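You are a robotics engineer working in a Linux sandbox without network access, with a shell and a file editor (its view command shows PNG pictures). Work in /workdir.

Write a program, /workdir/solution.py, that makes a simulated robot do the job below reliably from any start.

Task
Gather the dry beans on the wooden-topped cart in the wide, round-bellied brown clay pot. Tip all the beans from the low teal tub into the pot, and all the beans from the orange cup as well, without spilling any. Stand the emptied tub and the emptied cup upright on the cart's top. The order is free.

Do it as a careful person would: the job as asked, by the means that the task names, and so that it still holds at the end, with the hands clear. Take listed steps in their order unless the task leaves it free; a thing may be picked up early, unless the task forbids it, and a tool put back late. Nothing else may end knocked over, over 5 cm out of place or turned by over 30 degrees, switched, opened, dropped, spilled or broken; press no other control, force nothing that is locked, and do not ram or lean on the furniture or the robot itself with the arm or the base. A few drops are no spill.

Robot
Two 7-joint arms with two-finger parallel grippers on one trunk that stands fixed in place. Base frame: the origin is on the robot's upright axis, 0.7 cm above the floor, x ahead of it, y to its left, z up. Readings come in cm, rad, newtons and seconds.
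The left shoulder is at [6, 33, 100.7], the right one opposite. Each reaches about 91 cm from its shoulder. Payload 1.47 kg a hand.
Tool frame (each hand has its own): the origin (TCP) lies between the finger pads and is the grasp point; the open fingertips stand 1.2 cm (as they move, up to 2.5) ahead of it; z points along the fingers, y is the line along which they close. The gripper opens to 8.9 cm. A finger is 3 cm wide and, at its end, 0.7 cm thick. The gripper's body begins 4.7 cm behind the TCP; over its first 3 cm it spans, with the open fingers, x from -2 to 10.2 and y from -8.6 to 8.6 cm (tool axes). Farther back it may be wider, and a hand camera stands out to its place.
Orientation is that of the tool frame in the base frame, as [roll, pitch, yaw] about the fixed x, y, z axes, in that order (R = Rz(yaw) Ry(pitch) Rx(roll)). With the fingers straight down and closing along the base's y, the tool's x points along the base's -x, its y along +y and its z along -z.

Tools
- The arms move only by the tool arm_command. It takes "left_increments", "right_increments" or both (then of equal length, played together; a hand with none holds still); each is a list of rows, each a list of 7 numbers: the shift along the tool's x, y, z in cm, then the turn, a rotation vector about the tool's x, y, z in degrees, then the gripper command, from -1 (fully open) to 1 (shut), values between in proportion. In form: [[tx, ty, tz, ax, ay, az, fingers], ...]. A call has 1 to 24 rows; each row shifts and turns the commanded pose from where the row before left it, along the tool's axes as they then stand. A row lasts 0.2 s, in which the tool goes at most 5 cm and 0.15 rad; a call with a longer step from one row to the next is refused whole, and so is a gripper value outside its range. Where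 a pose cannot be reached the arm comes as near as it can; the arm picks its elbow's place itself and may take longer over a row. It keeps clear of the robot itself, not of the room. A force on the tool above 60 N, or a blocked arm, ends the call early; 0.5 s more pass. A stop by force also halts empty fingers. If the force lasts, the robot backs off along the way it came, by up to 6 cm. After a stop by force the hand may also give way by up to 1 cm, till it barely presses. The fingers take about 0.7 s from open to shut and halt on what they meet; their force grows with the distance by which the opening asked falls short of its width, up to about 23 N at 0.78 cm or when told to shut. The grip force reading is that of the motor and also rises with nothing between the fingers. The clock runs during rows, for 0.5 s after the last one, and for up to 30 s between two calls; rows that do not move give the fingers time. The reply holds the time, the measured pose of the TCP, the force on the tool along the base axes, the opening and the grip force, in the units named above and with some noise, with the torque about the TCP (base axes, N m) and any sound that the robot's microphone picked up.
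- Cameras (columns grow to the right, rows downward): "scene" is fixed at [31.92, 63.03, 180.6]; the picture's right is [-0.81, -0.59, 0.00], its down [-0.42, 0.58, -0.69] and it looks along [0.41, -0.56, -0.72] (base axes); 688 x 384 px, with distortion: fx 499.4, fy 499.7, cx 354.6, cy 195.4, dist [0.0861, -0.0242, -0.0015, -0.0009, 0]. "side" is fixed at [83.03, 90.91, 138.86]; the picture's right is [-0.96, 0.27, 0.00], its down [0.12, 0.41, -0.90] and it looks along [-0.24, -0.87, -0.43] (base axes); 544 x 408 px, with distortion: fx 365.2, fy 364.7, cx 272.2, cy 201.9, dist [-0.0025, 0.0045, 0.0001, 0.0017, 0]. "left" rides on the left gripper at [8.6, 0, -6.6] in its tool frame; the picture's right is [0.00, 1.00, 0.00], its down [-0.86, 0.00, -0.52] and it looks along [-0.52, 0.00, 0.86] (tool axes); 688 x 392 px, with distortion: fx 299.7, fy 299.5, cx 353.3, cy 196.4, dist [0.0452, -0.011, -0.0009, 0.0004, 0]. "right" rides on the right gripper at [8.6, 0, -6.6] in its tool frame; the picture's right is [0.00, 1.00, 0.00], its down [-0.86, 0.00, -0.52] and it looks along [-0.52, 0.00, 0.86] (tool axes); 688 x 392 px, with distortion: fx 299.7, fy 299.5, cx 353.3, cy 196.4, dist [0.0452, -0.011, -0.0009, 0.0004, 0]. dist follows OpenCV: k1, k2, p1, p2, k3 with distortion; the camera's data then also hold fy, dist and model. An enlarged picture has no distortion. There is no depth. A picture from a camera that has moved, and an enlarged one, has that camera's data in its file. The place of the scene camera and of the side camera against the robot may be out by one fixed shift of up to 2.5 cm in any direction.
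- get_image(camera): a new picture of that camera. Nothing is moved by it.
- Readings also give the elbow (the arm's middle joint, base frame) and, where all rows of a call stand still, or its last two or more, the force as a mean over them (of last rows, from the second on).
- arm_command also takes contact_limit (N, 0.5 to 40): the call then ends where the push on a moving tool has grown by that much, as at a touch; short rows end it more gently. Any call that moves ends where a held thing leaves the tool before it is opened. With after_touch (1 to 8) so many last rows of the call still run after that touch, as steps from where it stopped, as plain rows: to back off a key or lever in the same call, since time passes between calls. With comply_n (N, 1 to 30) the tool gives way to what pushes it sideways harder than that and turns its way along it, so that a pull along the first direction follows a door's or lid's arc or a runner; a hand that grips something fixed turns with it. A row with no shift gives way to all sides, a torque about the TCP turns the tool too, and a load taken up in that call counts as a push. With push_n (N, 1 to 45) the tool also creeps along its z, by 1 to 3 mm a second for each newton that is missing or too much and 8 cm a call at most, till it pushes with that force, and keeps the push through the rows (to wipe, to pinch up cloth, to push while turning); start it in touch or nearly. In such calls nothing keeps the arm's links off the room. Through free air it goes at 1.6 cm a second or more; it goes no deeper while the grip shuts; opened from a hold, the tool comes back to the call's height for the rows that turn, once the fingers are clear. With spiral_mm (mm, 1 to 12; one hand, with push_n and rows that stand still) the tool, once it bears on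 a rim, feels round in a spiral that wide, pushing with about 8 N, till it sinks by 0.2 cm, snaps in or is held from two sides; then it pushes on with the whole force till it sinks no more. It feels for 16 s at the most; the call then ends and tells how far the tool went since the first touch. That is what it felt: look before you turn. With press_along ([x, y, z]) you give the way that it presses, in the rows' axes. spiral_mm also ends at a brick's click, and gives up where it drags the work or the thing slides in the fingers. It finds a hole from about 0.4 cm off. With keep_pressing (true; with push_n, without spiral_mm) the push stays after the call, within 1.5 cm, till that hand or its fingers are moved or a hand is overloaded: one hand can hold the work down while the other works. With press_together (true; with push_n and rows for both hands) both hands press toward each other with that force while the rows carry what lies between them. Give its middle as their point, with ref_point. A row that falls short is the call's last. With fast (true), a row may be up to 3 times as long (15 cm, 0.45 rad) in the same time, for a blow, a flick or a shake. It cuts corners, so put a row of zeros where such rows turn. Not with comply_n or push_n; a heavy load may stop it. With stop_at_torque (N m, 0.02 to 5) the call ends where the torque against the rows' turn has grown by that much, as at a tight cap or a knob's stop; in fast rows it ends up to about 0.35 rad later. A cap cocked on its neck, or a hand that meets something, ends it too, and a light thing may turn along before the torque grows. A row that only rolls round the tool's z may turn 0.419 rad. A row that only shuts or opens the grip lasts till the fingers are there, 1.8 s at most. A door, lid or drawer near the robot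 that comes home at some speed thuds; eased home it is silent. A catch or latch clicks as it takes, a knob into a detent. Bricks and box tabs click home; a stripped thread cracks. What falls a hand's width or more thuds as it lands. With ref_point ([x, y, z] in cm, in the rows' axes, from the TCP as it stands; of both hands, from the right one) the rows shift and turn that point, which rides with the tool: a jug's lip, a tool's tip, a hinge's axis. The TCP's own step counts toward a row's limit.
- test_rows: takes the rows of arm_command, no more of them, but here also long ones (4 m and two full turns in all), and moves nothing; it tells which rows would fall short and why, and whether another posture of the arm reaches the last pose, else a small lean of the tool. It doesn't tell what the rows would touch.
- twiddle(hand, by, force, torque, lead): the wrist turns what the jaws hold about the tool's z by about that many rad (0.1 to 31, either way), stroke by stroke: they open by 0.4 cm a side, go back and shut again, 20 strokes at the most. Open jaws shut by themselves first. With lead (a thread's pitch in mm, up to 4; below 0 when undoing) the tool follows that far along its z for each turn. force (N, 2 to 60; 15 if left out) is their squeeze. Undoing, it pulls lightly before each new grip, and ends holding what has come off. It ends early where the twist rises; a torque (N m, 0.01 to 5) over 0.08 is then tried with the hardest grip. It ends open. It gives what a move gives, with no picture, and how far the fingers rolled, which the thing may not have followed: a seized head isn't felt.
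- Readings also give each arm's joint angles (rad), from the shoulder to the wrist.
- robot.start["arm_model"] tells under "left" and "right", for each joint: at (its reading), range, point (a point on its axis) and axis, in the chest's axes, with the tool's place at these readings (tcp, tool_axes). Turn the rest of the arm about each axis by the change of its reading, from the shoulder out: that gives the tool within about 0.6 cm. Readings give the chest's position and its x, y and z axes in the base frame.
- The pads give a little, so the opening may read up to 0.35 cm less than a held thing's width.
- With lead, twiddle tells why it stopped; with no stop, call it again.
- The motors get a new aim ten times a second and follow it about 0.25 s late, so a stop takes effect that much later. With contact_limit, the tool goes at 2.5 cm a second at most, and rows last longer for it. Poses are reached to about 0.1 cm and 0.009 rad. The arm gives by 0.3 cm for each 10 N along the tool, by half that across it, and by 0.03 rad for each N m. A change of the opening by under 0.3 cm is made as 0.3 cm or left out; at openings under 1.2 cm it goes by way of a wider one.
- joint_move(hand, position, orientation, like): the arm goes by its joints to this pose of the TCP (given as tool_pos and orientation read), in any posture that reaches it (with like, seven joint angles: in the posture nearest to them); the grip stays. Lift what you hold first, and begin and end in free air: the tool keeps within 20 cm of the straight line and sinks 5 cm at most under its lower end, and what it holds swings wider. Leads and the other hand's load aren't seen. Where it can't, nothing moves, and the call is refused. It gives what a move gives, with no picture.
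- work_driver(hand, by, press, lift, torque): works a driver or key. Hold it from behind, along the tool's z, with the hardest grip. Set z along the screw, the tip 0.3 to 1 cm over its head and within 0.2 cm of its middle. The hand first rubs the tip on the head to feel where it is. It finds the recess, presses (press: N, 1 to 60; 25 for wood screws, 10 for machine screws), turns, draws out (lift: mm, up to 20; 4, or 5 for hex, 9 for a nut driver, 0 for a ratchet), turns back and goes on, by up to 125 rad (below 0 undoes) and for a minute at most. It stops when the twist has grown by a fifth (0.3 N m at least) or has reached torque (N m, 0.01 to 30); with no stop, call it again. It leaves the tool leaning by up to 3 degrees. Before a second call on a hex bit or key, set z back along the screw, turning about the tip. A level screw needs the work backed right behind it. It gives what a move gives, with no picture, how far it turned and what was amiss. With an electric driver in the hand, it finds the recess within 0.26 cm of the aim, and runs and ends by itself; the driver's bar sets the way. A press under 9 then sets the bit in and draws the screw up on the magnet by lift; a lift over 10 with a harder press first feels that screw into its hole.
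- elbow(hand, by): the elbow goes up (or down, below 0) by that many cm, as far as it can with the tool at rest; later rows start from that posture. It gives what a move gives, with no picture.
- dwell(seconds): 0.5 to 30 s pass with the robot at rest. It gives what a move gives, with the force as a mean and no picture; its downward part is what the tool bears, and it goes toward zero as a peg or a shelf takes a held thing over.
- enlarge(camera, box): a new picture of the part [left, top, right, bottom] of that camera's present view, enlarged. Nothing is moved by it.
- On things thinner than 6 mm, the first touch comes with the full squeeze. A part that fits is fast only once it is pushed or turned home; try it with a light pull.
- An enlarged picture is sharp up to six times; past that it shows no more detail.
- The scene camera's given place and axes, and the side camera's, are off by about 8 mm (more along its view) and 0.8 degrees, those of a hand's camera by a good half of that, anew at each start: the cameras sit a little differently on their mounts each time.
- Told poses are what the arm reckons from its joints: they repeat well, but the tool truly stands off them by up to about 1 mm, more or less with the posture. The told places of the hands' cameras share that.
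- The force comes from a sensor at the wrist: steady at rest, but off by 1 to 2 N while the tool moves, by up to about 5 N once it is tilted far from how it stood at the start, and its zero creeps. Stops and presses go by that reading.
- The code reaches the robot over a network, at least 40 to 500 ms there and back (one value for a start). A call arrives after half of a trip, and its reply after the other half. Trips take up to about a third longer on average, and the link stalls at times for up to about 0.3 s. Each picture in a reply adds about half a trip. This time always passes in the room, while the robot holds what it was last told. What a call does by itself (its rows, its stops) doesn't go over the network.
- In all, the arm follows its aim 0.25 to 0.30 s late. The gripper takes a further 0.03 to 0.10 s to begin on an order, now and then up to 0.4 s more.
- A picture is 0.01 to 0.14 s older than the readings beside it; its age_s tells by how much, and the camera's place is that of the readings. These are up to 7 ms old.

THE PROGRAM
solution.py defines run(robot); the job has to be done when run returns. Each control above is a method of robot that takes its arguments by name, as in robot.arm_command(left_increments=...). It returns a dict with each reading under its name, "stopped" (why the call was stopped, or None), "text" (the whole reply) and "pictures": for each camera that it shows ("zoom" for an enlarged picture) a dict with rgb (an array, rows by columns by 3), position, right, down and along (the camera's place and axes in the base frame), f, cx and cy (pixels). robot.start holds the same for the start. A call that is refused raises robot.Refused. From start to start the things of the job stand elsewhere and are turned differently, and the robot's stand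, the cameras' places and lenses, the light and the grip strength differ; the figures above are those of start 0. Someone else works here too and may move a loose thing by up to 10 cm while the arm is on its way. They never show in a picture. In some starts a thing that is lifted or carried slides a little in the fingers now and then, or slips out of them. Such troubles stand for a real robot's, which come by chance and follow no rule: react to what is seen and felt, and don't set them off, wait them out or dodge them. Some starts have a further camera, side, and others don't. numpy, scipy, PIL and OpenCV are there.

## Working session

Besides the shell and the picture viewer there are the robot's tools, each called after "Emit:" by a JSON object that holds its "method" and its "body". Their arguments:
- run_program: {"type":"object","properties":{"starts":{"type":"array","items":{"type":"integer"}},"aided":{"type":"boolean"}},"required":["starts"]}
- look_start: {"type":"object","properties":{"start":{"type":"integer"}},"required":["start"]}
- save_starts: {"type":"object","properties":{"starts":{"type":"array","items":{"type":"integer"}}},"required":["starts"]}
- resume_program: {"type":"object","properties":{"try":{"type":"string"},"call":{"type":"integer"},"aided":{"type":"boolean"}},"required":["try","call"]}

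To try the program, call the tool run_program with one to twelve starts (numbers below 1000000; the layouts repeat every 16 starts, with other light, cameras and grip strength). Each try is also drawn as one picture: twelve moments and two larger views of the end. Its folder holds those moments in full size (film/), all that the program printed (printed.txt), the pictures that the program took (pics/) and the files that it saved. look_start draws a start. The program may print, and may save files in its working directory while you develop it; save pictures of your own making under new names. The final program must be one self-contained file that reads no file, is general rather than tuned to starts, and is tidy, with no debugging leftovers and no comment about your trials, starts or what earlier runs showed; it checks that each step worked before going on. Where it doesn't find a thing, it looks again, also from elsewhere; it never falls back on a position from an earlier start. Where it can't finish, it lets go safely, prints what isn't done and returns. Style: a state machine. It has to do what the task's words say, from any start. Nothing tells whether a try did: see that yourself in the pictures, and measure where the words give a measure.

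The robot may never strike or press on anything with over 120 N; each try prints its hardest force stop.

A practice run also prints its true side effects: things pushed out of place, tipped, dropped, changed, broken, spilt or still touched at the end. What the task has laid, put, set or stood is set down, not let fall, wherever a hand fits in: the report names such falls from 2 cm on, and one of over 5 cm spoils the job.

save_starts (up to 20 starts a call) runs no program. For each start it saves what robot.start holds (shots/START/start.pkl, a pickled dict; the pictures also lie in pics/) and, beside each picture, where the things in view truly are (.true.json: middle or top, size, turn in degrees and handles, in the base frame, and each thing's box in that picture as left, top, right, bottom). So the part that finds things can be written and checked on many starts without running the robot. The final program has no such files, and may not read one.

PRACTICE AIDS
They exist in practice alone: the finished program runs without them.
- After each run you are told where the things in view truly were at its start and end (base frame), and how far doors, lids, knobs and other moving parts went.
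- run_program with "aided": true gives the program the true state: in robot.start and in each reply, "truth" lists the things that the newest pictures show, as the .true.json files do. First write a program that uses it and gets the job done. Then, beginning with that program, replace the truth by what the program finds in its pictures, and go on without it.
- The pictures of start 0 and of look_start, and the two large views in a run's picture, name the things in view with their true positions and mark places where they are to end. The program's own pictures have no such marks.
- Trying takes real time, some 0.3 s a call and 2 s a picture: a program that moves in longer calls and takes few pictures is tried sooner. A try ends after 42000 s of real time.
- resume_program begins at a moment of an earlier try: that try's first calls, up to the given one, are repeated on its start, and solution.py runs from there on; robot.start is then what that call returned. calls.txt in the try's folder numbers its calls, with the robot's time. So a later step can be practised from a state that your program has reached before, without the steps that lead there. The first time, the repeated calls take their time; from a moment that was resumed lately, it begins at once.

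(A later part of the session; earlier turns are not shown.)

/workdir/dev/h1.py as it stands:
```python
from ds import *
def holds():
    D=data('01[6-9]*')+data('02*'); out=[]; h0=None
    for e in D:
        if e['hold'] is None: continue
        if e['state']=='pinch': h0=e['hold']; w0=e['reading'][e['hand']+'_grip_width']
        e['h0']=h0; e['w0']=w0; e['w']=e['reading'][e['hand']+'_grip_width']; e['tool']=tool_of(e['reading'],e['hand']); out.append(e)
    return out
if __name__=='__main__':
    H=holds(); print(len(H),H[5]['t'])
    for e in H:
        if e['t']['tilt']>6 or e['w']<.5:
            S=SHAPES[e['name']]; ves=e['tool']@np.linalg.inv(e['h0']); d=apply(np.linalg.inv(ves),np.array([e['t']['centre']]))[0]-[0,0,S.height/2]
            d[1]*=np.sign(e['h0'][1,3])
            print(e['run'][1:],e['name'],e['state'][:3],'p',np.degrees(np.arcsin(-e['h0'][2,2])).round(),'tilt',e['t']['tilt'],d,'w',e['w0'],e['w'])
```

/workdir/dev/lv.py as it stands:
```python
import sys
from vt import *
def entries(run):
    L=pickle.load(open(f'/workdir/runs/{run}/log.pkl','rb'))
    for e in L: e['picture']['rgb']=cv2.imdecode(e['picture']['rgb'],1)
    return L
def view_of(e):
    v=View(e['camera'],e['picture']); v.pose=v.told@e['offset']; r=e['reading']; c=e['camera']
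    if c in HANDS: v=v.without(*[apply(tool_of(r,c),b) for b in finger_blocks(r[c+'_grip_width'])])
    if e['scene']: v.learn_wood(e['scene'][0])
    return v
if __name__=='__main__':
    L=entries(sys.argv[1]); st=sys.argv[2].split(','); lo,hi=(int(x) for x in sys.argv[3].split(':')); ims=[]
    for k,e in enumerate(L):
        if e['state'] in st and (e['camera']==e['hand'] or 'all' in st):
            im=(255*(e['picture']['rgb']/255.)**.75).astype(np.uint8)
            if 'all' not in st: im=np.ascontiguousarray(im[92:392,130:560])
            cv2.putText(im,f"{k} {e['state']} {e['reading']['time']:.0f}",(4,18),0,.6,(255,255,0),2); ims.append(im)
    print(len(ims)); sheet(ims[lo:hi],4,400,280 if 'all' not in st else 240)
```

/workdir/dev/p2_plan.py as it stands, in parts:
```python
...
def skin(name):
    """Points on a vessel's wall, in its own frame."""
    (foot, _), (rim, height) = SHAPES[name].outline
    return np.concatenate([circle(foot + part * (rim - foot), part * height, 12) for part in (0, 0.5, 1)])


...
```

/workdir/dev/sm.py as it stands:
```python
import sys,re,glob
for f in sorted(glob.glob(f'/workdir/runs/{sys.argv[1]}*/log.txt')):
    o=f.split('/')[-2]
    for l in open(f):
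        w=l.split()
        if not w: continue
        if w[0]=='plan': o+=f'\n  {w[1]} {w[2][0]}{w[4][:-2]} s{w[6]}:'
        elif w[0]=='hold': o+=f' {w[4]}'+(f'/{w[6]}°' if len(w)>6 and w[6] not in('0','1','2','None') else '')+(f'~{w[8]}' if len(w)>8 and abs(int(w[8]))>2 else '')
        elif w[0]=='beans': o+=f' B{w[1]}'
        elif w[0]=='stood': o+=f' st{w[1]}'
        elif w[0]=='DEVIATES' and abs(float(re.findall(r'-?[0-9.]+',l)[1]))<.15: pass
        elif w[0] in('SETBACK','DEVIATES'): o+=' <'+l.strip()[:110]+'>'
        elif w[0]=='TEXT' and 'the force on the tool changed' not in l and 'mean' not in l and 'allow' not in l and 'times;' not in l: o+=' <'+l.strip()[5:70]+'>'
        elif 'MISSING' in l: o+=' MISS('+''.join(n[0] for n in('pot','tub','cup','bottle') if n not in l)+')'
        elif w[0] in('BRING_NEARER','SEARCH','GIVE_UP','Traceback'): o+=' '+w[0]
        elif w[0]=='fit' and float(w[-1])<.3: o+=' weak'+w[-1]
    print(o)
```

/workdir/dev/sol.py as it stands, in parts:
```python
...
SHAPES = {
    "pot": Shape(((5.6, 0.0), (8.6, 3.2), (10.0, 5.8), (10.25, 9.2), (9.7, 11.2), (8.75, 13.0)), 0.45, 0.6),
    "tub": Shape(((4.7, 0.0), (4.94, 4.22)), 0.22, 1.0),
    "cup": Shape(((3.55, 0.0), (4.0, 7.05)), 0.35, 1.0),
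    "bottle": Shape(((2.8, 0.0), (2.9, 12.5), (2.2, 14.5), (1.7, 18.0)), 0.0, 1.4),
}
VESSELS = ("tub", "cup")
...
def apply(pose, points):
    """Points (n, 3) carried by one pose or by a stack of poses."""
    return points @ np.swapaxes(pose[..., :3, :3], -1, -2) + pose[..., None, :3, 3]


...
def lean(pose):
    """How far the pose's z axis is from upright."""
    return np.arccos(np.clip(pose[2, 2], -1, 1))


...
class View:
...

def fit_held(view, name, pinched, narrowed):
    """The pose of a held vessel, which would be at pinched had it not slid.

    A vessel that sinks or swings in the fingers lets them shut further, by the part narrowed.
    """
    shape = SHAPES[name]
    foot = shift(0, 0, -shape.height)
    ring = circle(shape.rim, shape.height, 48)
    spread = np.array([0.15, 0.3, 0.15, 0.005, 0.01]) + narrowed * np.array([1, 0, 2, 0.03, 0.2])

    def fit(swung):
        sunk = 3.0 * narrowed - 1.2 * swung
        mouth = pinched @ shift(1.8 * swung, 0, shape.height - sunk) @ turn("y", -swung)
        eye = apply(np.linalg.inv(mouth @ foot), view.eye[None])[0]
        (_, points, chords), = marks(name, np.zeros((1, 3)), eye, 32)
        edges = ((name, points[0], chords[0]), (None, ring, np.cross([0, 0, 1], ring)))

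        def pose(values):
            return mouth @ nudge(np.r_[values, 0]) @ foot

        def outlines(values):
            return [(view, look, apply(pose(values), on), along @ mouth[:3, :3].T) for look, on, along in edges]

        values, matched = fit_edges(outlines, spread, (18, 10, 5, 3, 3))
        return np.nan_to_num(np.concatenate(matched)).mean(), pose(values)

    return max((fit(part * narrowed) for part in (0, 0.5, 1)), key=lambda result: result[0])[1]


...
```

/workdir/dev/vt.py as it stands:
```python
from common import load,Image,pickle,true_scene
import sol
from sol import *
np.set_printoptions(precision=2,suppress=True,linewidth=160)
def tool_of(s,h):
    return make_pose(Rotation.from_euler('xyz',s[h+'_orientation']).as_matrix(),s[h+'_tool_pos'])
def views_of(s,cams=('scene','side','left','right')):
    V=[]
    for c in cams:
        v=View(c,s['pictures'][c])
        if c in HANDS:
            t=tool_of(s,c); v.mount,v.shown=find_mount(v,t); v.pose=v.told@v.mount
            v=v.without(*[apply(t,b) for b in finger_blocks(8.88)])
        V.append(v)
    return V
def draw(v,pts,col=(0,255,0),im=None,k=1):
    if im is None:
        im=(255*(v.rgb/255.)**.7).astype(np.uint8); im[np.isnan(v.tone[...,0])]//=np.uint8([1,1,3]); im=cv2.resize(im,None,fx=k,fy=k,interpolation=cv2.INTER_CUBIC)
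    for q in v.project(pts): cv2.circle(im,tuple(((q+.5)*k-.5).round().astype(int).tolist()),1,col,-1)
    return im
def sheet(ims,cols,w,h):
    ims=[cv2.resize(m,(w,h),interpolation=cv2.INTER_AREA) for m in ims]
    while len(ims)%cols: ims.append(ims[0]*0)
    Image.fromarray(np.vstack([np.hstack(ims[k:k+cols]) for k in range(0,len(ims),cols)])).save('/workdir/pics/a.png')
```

Emit:
{"method": "run_program", "body": {"starts": [37,53,69,60,28,51,52,55,58,72], "aided": true}}

```text
start 37: the program ran to its end; ended at 219 s after 173 calls; force stops 0; side effects: none; picture: runs/021_start37/film.png
truly, at the start (base frame, cm): bean cup middle [84.1, 16.7, 89.0], turned -93.0 degrees; clay pot middle [77.8, -14.3, 92.0], turned 99.0 degrees; white cart top top [70.6, -12.7, 85.5], turned -92.0 degrees; small tub middle [74.2, -38.6, 87.6], turned -8.0 degrees
truly, at the end (base frame, cm): bean cup middle [67.4, 6.0, 89.0], turned -88.0 degrees; clay pot middle [77.8, -14.3, 92.0], turned 99.0 degrees; white cart top top [70.6, -12.7, 85.5], turned -92.0 degrees; small tub middle [74.2, -38.7, 87.6], turned -8.0 degrees
truly, parts that move: white cart side top drawer slides from 0 (shut) to 265 (open) mm: 48.2 at the start, 48.2 to 48.2 on the way, 48.2 at the end; white cart side third drawer slides from 0 (shut) to 265 (open) mm: 42.2 at the start, 42.2 to 42.2 on the way, 42.2 at the end; white cart drawer slides from 0 (shut) to 265 (open) mm: 0 at the start, 0 to 0 on the way, 0 at the end
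Done: the beans are in the pot, tub and cup stand empty.

start 53: the program ran to its end; ended at 300 s after 192 calls; force stops 0; side effects: none; picture: runs/021_start53/film.png
truly, at the start (base frame, cm): bean cup middle [84.1, 16.7, 89.0], turned -93.0 degrees; clay pot middle [77.8, -14.3, 92.0], turned 99.0 degrees; white cart top top [70.6, -12.7, 85.5], turned -92.0 degrees; small tub middle [74.2, -38.6, 87.6], turned -8.0 degrees
truly, at the end (base frame, cm): bean cup middle [64.1, -24.1, 89.0], turned -36.0 degrees; clay pot middle [77.8, -14.3, 92.0], turned 99.0 degrees; white cart top top [70.6, -12.7, 85.5], turned -92.0 degrees; small tub middle [74.5, -38.7, 87.6], turned -14.0 degrees
truly, parts that move: white cart side top drawer slides from 0 (shut) to 265 (open) mm: 48.2 at the start, 48.2 to 48.2 on the way, 48.2 at the end; white cart side third drawer slides from 0 (shut) to 265 (open) mm: 42.2 at the start, 42.2 to 42.2 on the way, 42.2 at the end; white cart drawer slides from 0 (shut) to 265 (open) mm: 0 at the start, 0 to 0 on the way, 0 at the end
LIFT: the left arm stopped: stopped in row 1 (left hand): the held thing left the tool; the commanded pose is now the measured one
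Done: the beans are in the pot, tub and cup stand empty.

start 69: the program ran to its end; ended at 248 s after 194 calls; force stops 0; side effects: none; picture: runs/021_start69/film.png
truly, at the start (base frame, cm): bean cup middle [84.1, 16.7, 89.0], turned -93.0 degrees; clay pot middle [77.8, -14.3, 92.0], turned 99.0 degrees; white cart top top [70.6, -12.7, 85.5], turned -92.0 degrees; small tub middle [74.2, -38.6, 87.6], turned -8.0 degrees
truly, at the end (base frame, cm): bean cup middle [68.8, 6.1, 89.0], turned -107.0 degrees; clay pot middle [77.8, -14.3, 92.0], turned 99.0 degrees; white cart top top [70.6, -12.7, 85.5], turned -92.0 degrees; small tub middle [74.2, -38.8, 87.6], turned -10.0 degrees
truly, parts that move: white cart side top drawer slides from 0 (shut) to 265 (open) mm: 48.2 at the start, 48.2 to 48.2 on the way, 48.2 at the end; white cart side third drawer slides from 0 (shut) to 265 (open) mm: 42.2 at the start, 42.2 to 42.2 on the way, 42.2 at the end; white cart drawer slides from 0 (shut) to 265 (open) mm: 0 at the start, 0 to 0 on the way, 0 at the end
LIFT: the right arm stopped: stopped in row 8 (right hand): the held thing left the tool; the commanded pose is now the measured one
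Done: the beans are in the pot, tub and cup stand empty.

start 60: the program ran to its end; ended at 227 s after 130 calls; force stops 0; side effects: none; picture: runs/021_start60/film.png
truly, at the start (base frame, cm): bean cup middle [56.0, 7.2, 89.0], turned 169.0 degrees; clay pot middle [75.1, 14.2, 91.9], turned -16.0 degrees; white cart top top [72.0, -3.5, 85.4], turned -94.0 degrees; small tub middle [65.1, -31.2, 87.6], turned 173.0 degrees
truly, at the end (base frame, cm): bean cup middle [58.1, 7.1, 89.0], turned 169.0 degrees; clay pot middle [75.1, 14.2, 91.9], turned -16.0 degrees; white cart top top [72.0, -3.5, 85.4], turned -94.0 degrees; small tub middle [65.1, -31.1, 87.6], turned 173.0 degrees
truly, parts that move: white cart side top drawer slides from 0 (shut) to 265 (open) mm: 0 at the start, 0 to 0 on the way, 0 at the end; white cart drawer slides from 0 (shut) to 265 (open) mm: 0 at the start, 0 to 0 on the way, 0 at the end; white cart side third drawer slides from 0 (shut) to 265 (open) mm: 0 at the start, 0 to 0 on the way, 0 at the end
Done: the beans are in the pot, tub and cup stand empty.

start 28: the program ran to its end; ended at 180 s after 129 calls; force stops 0; side effects: none; picture: runs/021_start28/film.png
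truly, at the start (base frame, cm): bean cup middle [56.0, 7.2, 89.0], turned 169.0 degrees; clay pot middle [75.1, 14.2, 91.9], turned -16.0 degrees; white cart top top [72.0, -3.5, 85.4], turned -94.0 degrees; small tub middle [65.1, -31.2, 87.6], turned 173.0 degrees
truly, at the end (base frame, cm): bean cup middle [58.2, 7.3, 89.0], turned 168.0 degrees; clay pot middle [75.1, 14.2, 91.9], turned -16.0 degrees; white cart top top [72.0, -3.5, 85.4], turned -94.0 degrees; small tub middle [65.1, -31.2, 87.6], turned 170.0 degrees
truly, parts that move: white cart drawer slides from 0 (shut) to 265 (open) mm: 0 at the start, 0 to 0 on the way, 0 at the end; white cart side top drawer slides from 0 (shut) to 265 (open) mm: 0 at the start, 0 to 0 on the way, 0 at the end; white cart side third drawer slides from 0 (shut) to 265 (open) mm: 0 at the start, 0 to 0 on the way, 0 at the end
Done: the beans are in the pot, tub and cup stand empty.

start 51: the program ran to its end; ended at 193 s after 129 calls; force stops 0; side effects: none; picture: runs/021_start51/film.png
truly, at the start (base frame, cm): bean cup middle [55.3, -2.0, 89.0], turned -52.0 degrees; clay pot middle [71.9, 7.5, 92.0], turned 40.0 degrees; white cart top top [76.6, -13.9, 85.5], turned -43.0 degrees; small tub middle [77.1, -17.5, 87.6], turned -60.0 degrees
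truly, at the end (base frame, cm): bean cup middle [55.2, 3.6, 89.0], turned -52.0 degrees; clay pot middle [71.9, 7.5, 92.0], turned 40.0 degrees; white cart top top [76.6, -13.9, 85.5], turned -43.0 degrees; small tub middle [77.2, -17.5, 87.6], turned -62.0 degrees
truly, parts that move: white cart drawer slides from 0 (shut) to 265 (open) mm: 0 at the start, 0 to 0 on the way, 0 at the end; white cart side top drawer slides from 0 (shut) to 265 (open) mm: 0 at the start, 0 to 0 on the way, 0 at the end
Done: the beans are in the pot, tub and cup stand empty.

start 52: the program ran to its end; ended at 226 s after 125 calls; force stops 0; side effects: none; picture: runs/021_start52/film.png
truly, at the start (base frame, cm): bean cup middle [59.7, 8.8, 88.3], turned -165.0 degrees; clay pot middle [65.2, -22.5, 91.2], turned 151.0 degrees; white cart top top [72.7, -24.6, 84.7], turned -50.0 degrees; small tub middle [74.7, -45.9, 86.9], turned -51.0 degrees
truly, at the end (base frame, cm): bean cup middle [59.9, 8.9, 88.3], turned -164.0 degrees; clay pot middle [65.2, -22.5, 91.2], turned 151.0 degrees; white cart top top [72.7, -24.6, 84.7], turned -50.0 degrees; small tub middle [74.8, -45.8, 86.9], turned -52.0 degrees
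truly, parts that move: white cart side top drawer slides from 0 (shut) to 265 (open) mm: 0 at the start, 0 to 0 on the way, 0 at the end; white cart drawer slides from 0 (shut) to 265 (open) mm: 0 at the start, 0 to 0 on the way, 0 at the end; white cart side third drawer slides from 0 (shut) to 265 (open) mm: 0 at the start, 0 to 0 on the way, 0 at the end
Done: the beans are in the pot, tub and cup stand empty.

start 55: the program ran to its end; ended at 172 s after 127 calls; force stops 0; side effects: none; picture: runs/021_start55/film.png
truly, at the start (base frame, cm): bean cup middle [68.2, 19.1, 89.2], turned 10.0 degrees; clay pot middle [79.9, -13.9, 92.2], turned -97.0 degrees; white cart top top [83.0, -3.2, 85.7], turned -91.0 degrees; small tub middle [88.9, -32.5, 87.8], turned -179.0 degrees
truly, at the end (base frame, cm): bean cup middle [70.3, 19.1, 89.2], turned 9.0 degrees; clay pot middle [79.9, -13.9, 92.2], turned -97.0 degrees; white cart top top [83.0, -3.2, 85.7], turned -91.0 degrees; small tub middle [89.0, -32.5, 87.8], turned -179.0 degrees
truly, parts that move: white cart drawer slides from 0 (shut) to 265 (open) mm: 0 at the start, 0 to 0 on the way, 0 at the end; white cart side top drawer slides from 0 (shut) to 265 (open) mm: 0 at the start, 0 to 0 on the way, 0 at the end; white cart side third drawer slides from 0 (shut) to 265 (open) mm: 25 at the start, 25 to 25 on the way, 25 at the end
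Done: the beans are in the pot, tub and cup stand empty.

start 58: the program ran to its end; ended at 320 s after 241 calls; force stops 0; side effects: none; picture: runs/021_start58/film.png
truly, at the start (base frame, cm): bean cup middle [88.2, 21.8, 90.1], turned 94.0 degrees; clay pot middle [75.5, 0.7, 93.1], turned -87.0 degrees; small tub middle [76.2, -34.2, 88.7], turned 5.0 degrees; baby lotion bottle middle [60.7, -32.1, 95.6], turned -126.0 degrees
truly, at the end (base frame, cm): bean cup middle [86.1, 23.2, 90.1], turned 108.0 degrees; clay pot middle [75.5, 0.7, 93.1], turned -87.0 degrees; white cart top top [78.3, -3.3, 86.6], turned -96.0 degrees; small tub middle [68.1, 16.4, 88.7], turned 68.0 degrees; baby lotion bottle middle [60.7, -32.1, 95.6], turned -126.0 degrees
truly, parts that move: white cart side top drawer slides from 0 (shut) to 265 (open) mm: 0 at the start, 0 to 0 on the way, 0 at the end; white cart side third drawer slides from 0 (shut) to 265 (open) mm: 0 at the start, 0 to 0 on the way, 0 at the end; white cart drawer slides from 0 (shut) to 265 (open) mm: 0 at the start, 0 to 0 on the way, 0 at the end
LIFT: the left arm stopped: stopped in row 7 (left hand): the held thing left the tool; the commanded pose is now the measured one
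Done: the beans are in the pot, tub and cup stand empty.

start 72: the program ran to its end; ended at 213 s after 169 calls; force stops 0; side effects: none; picture: runs/021_start72/film.png
truly, at the start (base frame, cm): bean cup middle [87.8, 27.5, 90.1], turned -13.0 degrees; clay pot middle [68.6, 3.2, 93.1], turned -73.0 degrees; white cart top top [76.7, -13.6, 86.6], turned -84.0 degrees; small tub middle [92.1, -35.0, 88.7], turned 116.0 degrees
truly, at the end (base frame, cm): bean cup middle [85.7, 27.4, 90.1], turned -13.0 degrees; clay pot middle [68.6, 3.2, 93.1], turned -73.0 degrees; white cart top top [76.7, -13.6, 86.6], turned -84.0 degrees; small tub middle [90.0, -33.0, 88.7], turned 117.0 degrees
truly, parts that move: white cart drawer slides from 0 (shut) to 265 (open) mm: 0 at the start, 0 to 0 on the way, 0 at the end; white cart side top drawer slides from 0 (shut) to 265 (open) mm: 0 at the start, 0 to 0 on the way, 0 at the end; white cart side third drawer slides from 0 (shut) to 265 (open) mm: 0 at the start, 0 to 0 on the way, 0 at the end
PINCH: the tub has moved
PINCH: the tub has moved
Done: the beans are in the pot, tub and cup stand empty.
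```

```bash
cd /workdir/dev; python3 sm.py 021 | sed 's/<DEVIATES \[-1.[0-9]* -0.[23][^>]*>//g' | cut -c1-330; grep -A32 -m1 '^APPROACH tub' ../runs/021_start72/log.txt | cut -c1-170; python3 lv.py 021_start72 approach,pinch 3:11
```

```text
021_start28
  tub l37 s1.0: <DEVIATES [ 0.47 -0.15  0.05  1.26  0.08  1.66 -2.08] [ 0.08  0.   -0.07 -0.   -0.01  0.    0.01] None> 1.03 1.02 1.04 0.97/3° 0.91/4°~-5 st0.08 B0.06
  cup l45 s2.3: 0.98 0.97 1.03 0.9/4° 0.89/3°~8 st0.16 B0.17
021_start37
  tub r45 s2.0: 0.98 1.01 1.01 1.03 1.01 st-0.01 B0.08
  cup l54 s2.9: 0.96 0.94~4 BRING_NEARER 0.9~3 0.95/3° st-0.07
  cup r45 s2.3: 0.97 0.99 0.99 1.0 0.97 st0.0 B0.09
021_start51
  tub r37 s1.4: 0.96 0.95 0.97 0.98 0.96 st-0.06 B0.08
  cup l45 s2.3: 1.0 1.01 0.99 0.97 0.98 st-0.1 B0.1
021_start52
  tub r54 s2.6: 0.97 0.99 0.99 0.99 0.98 st0.01 B0.08
  cup r54 s3.1: 0.96 0.95 0.96 0.96 0.94 st-0.07 B0.09
021_start53
  tub r45 s2.0: 0.98 1.02 1.01 1.05/10°~11 1.05~11 st0.37 B0.09
  cup l54 s2.9: 1.0 <SETBACK the left arm stopped: stopped in row 1 (left hand): the held thing left the tool; the commanded pose i>
  cup l45 s2.0: 1.06 1.05 BRING_NEARER 1.04 1.04 st0.03
  cup r45 s2.2: 0.98 0.88/4°~9 0.82/4°~6 0.79/3°~9 0.79~12 st0.2 B0.15
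021_start55
  cup r45 s2.4: 1.04 1.0 1.07 1.07 0.96 st-0.05 B0.14
  tub r45 s0.9: 0.99 0.97 1.0 0.99 0.97 st0.0 B0.09
021_start58
  tub r37 s0.9: 1.02 0.9 0.91 0.76~-3 0.7~-3 st-0.06 B0.08
  cup l37 s1.4: 0.98 <SETBACK the left arm stopped: stopped in row 7 (left hand): the held thing left the tool; the commanded pose i>
  cup l45 s2.1: 1.02 0.83/6°~11 BRING_NEARER 0.84/6°~11 0.81/4°~10 st0.04
  cup l45 s2.3: 0.97 0.85/5°~8 BRING_NEARER 0.83/5°~7 0.83~7 st-0.12
  cup l45 s2.4: 0.99 0.9/4° 0.92~3 0.93~3 0.94~3 st0.03 B0.09 <DEVIATES [ 0.25  0.2  -0.03  1.33  0.07  0.87 -0.01] [-0.07 -0.    0.08  0.01 -0.02 -0.01  0.01] None>
021_start60
  cup l45 s2.2: <DEVIATES [ 1.42 -0.21 -0.78  2.15 -0.87  0.54  0.91] [-0.09  0.02  0.08  0.01  0.03 -0.02 -0.02] None> 0.95 0.93 0.97 0.98 0.92 st-0.13 B0.16
  tub l37 s0.9: 0.97 1.03 0.96 0.95 0.97 st-0.02 B0.06
021_start69
  tub r45 s2.0: 0.97 0.99 0.99 0.91/7°~7 0.89~7 st0.01 B0.09
  cup l54 s2.9: 1.05 0.96 BRING_NEARER 0.97 0.98 st-0.09
  cup r45 s2.3: 0.97 <SETBACK the right arm stopped: stopped in row 8 (right hand): the held thing left the tool; the commanded pose>
  cup r45 s2.2: 0.99 1.0 0.98 0.9/3° 0.89/3° st-0.05 B0.11
021_start72
  cup l45 s2.3: 1.0 1.0 1.05 1.05 0.98 st-0.03 B0.11
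  tub r30 s-1.1: <DEVIATES [-0.18  0.17  0.09  1.35  0.46  1.1  -0.82] [-0.07 -0.    0.08  0.01 -0.02 -0.01  0.01] None> <SETBACK the tub has moved>
  tub r37 s-0.9: <SETBACK the tub has moved>
  tub r30 s-1.1: 0.98 0.96 0.96 1.01 0.96 st-0.05 B0.09 <DEVIATES [ 0.46  0.16 -0.03  1.31 -0.68  1.12  1.  ] [-0.09 -0.01  0.1   0.01 -0.02 -0.    0.01] None>
APPROACH tub 79
  DEVIATES [-0.18  0.17  0.09  1.35  0.46  1.1  -0.82] [-0.07 -0.    0.08  0.01 -0.02 -0.01  0.01] None
  DEVIATES [-0.24 -0.05  0.02  1.43  0.61  1.35 -0.97] [-0.1  -0.    0.1   0.01  0.01 -0.01 -0.01] None
  look pot[-0.4   0.35  0.02] tub[0.13 0.13 0.03] cup[0.09 0.1  0.04] bottle[-1.02 -0.9   0.02] 
  fit tub d [ 1.19 -0.04 -1.85] err [ 1.33  0.09 -1.83] shown 0.51
  look pot[ 0.52 -0.55 -1.84] tub[ 1.14  0.04 -1.83] cup[ 0.71  0.21 -1.81] bottle[-1.57  0.56 -1.84] 
PINCH tub 96
  fit tub d [-1.16  0.05  1.88] err [-0.02  0.09  0.05] shown 0.55
  SETBACK the tub has moved
RECOVER tub 106
  look pot[-0.38  0.29  0.12] tub[-0.05  0.11  0.13] cup[0.11 0.1  0.14] bottle[-0.98 -0.81  0.12] 
CHOOSE tub 110
  plan tub right pitch 37.0 score -0.9 2s
APPROACH tub 110
  look pot[-0.42  0.34  0.12] tub[-0.01  0.03  0.13] cup[-0.01  0.09  0.14] bottle[-0.99 -1.02  0.12] 
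  fit tub d [ 0.93  0.16 -1.52] err [ 0.92  0.19 -1.39] shown 0.58
  look pot[-0.12 -0.02 -1.4 ] tub[ 0.84  0.17 -1.39] cup[ 0.5   0.18 -1.37] bottle[-0.85 -0.87 -1.4 ] 
PINCH tub 121
  fit tub d [-0.86 -0.11  1.4 ] err [-0.03  0.06  0.01] shown 0.69
  SETBACK the tub has moved
RECOVER tub 130
  look pot[-0.46  0.36  0.12] tub[-0.1   0.05  0.13] cup[-0.01  0.09  0.14] bottle[-1.02 -0.72  0.12] 
CHOOSE tub 134
  plan tub right pitch 30.0 score -1.1 2s
APPROACH tub 134
  look pot[-0.42  0.29  0.12] tub[-0.07  0.09  0.13] cup[0.04 0.16 0.14] bottle[-1.02 -0.62  0.12] 
  fit tub d [0.02 0.04 0.08] err [-0.05  0.14  0.21] shown 0.75
  look pot[-0.44  0.3   0.2 ] tub[-0.07  0.09  0.21] cup[-0.    0.15  0.23] bottle[-0.99 -0.72  0.2 ] 
PINCH tub 143
  fit tub d [ 0.06 -0.06 -0.14] err [-0.01  0.03  0.07] shown 0.63
  hold w 0.8 firm 0.98 tilt 1 swung 0
LIFT tub 154
CARRY tub 158
10
```

View /workdir/pics/a.png

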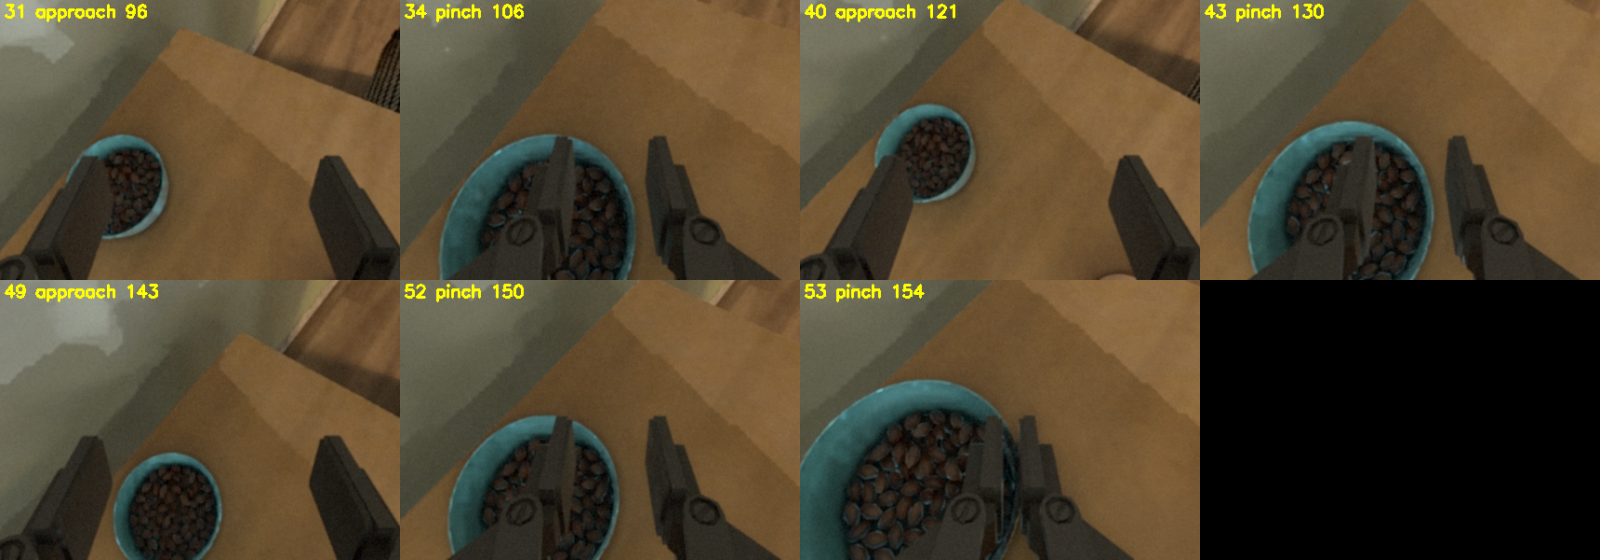

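```bash
cd /workdir/dev; cat > h5.py <<'E'
from h1 import *
from multiprocessing import Pool
import inspect
H=holds(); SRC=inspect.getsource(sol.fit_held)
def var(*subs):
    s=SRC
    for a,b in subs: assert a in s; s=s.replace(a,b)
    g=dict(vars(sol)); exec(s,g); return g['fit_held']
V={'now':var(),'quad':var(('fit(part * narrowed)','fit(part * min(.45*narrowed+1.6*narrowed**2,.5))')),
 'quadtight':var(('fit(part * narrowed)','fit(part * min(.45*narrowed+1.6*narrowed**2,.5))'),('0.03, 0.2]','0.03, 0.1]')),
 'p7':var(('(0, 0.5, 1)','(0, 0.4, 0.8)')),'p3':var(('(0, 0.5, 1)','(0.1, 0.4, 0.7)')),}
def one(a):
    k,o=a; e=H[k]; v=view_of(e); S=SHAPES[e['name']]
    p=V[o](v,e['name'],e['tool']@np.linalg.inv(e['h0']),max(1-e['w']/e['w0'],0))
    return np.r_[apply(p,np.array([[0,0,S.height/2]]))[0]-e['t']['centre'],np.degrees(lean(p))-e['t']['tilt']]
if __name__=='__main__':
  K=[k for k,e in enumerate(H) if e['w']<e['w0']-.02 and e['run']<'020']
  for o in V:
    R=np.array(Pool(2).map(one,[(k,o) for k in K]))
    for n in VESSELS:
        for big in(0,1):
            r=R[[H[k]['name']==n and (H[k]['t']['tilt']>6)==big for k in K]]
            print(o,n,big,len(r),'mean',r.mean(0),'sd',r.std(0)[:4],'max',np.abs(r[:,:4]).max(0))
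E
python3 h5.py; grep 'hold w' ../runs/021_start58/log.txt ../runs/021_start53/log.txt | cut -d: -f2 | tr '\n' ';'
```

```text
now tub 0 38 mean [-0.05  0.06 -0.12 -0.45] sd [0.05 0.1  0.1  0.78] max [0.15 0.24 0.34 3.44]
now tub 1 20 mean [-0.06  0.04 -0.15 -1.26] sd [0.12 0.12 0.15 1.29] max [0.31 0.24 0.53 3.75]
now cup 0 49 mean [-0.02  0.04 -0.1  -0.44] sd [0.11 0.14 0.17 1.26] max [0.46 0.44 0.67 3.73]
now cup 1 36 mean [-0.06  0.08 -0.11 -0.96] sd [0.07 0.15 0.12 1.44] max [0.22 0.49 0.68 5.98]
quad tub 0 38 mean [-0.05  0.06 -0.12 -0.51] sd [0.05 0.1  0.1  0.84] max [0.15 0.24 0.34 3.44]
quad tub 1 20 mean [-0.06  0.05 -0.16 -1.4 ] sd [0.12 0.12 0.15 1.21] max [0.31 0.25 0.53 3.75]
quad cup 0 49 mean [-0.02  0.04 -0.11 -0.5 ] sd [0.1  0.14 0.17 1.21] max [0.41 0.44 0.63 3.73]
quad cup 1 36 mean [-0.06  0.08 -0.12 -1.09] sd [0.07 0.15 0.12 1.32] max [0.22 0.49 0.68 5.98]
quadtight tub 0 38 mean [-0.05  0.07 -0.15 -0.79] sd [0.05 0.11 0.09 1.13] max [0.15 0.26 0.36 4.14]
quadtight tub 1 20 mean [-0.07  0.07 -0.2  -2.13] sd [0.17 0.15 0.21 1.71] max [0.53 0.4  0.91 6.09]
quadtight cup 0 49 mean [-0.03  0.04 -0.11 -0.8 ] sd [0.11 0.14 0.17 1.45] max [0.42 0.44 0.64 4.19]
quadtight cup 1 36 mean [-0.06  0.1  -0.14 -1.42] sd [0.07 0.16 0.14 1.66] max [0.2  0.5  0.69 5.6 ]
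p7 tub 0 38 mean [-0.05  0.06 -0.12 -0.48] sd [0.05 0.1  0.1  0.82] max [0.15 0.27 0.34 3.44]
p7 tub 1 20 mean [-0.06  0.06 -0.16 -1.39] sd [0.12 0.12 0.15 1.17] max [0.31 0.25 0.53 3.75]
p7 cup 0 49 mean [-0.02  0.04 -0.1  -0.42] sd [0.1  0.14 0.17 1.25] max [0.43 0.44 0.65 3.73]
p7 cup 1 36 mean [-0.06  0.09 -0.12 -1.29] sd [0.07 0.15 0.12 1.35] max [0.22 0.49 0.68 5.98]
p3 tub 0 38 mean [-0.06  0.04 -0.1  -0.44] sd [0.05 0.11 0.11 0.86] max [0.15 0.27 0.34 3.39]
p3 tub 1 20 mean [-0.06  0.06 -0.16 -1.4 ] sd [0.12 0.12 0.15 1.2 ] max [0.31 0.25 0.52 4.29]
p3 cup 0 49 mean [-0.01  0.03 -0.09 -0.36] sd [0.1  0.13 0.16 1.07] max [0.42 0.44 0.64 3.19]
p3 cup 1 36 mean [-0.06  0.09 -0.12 -1.2 ] sd [0.07 0.15 0.12 1.5 ] max [0.22 0.51 0.7  5.92]
  hold w 0.86 firm 1.02 tilt 0 swung 0;  hold w 0.83 firm 0.9 tilt 2 swung 0;  hold w 0.83 firm 0.91 tilt 2 swung -1;  hold w 0.68 firm 0.76 tilt 2 swung -3;  hold w 0.68 firm 0.7 tilt 1 swung -3;  hold w 1.12 firm 0.98 tilt 0 swung 0;  hold w 1.3 firm 1.02 tilt 0 swung 0;  hold w 1.01 firm 0.83 tilt 6 swung 11;  hold w 1.01 firm 0.84 tilt 6 swung 11;  hold w 1.01 firm 0.81 tilt 4 swung 10;  hold w 1.22 firm 0.97 tilt 0 swung 0;  hold w 1.04 firm 0.85 tilt 5 swung 8;  hold w 1.04 firm 0.83 tilt 5 swung 7;  hold w 1.04 firm 0.83 tilt 2 swung 7;  hold w 1.19 firm 0.99 tilt 0 swung 0;  hold w 1.04 firm 0.9 tilt 4 swung 1;  hold w 1.04 firm 0.92 tilt 2 swung 3;  hold w 1.04 firm 0.93 tilt 0 swung 3;  hold w 1.04 firm 0.94 tilt 1 swung 3;  hold w 0.97 firm 0.98 tilt 0 swung 0;  hold w 0.97 firm 1.02 tilt 0 swung 0;  hold w 0.97 firm 1.01 tilt 0 swung 0;  hold w 0.79 firm 1.05 tilt 10 swung 11;  hold w 0.79 firm 1.05 tilt 1 swung 11;  hold w 1.22 firm 1.0 tilt 0 swung 0;  hold w 1.3 firm 1.06 tilt 0 swung 0;  hold w 1.3 firm 1.05 tilt 0 swung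 0;  hold w 1.3 firm 1.04 tilt 0 swung 0;  hold w 1.3 firm 1.04 tilt 0 swung 0;  hold w 1.22 firm 0.98 tilt 0 swung 1;  hold w 1.01 firm 0.88 tilt 4 swung 9;  hold w 0.94 firm 0.82 tilt 4 swung 6;  hold w 0.86 firm 0.79 tilt 3 swung 9;  hold w 0.86 firm 0.79 tilt 1 swung 12;
```

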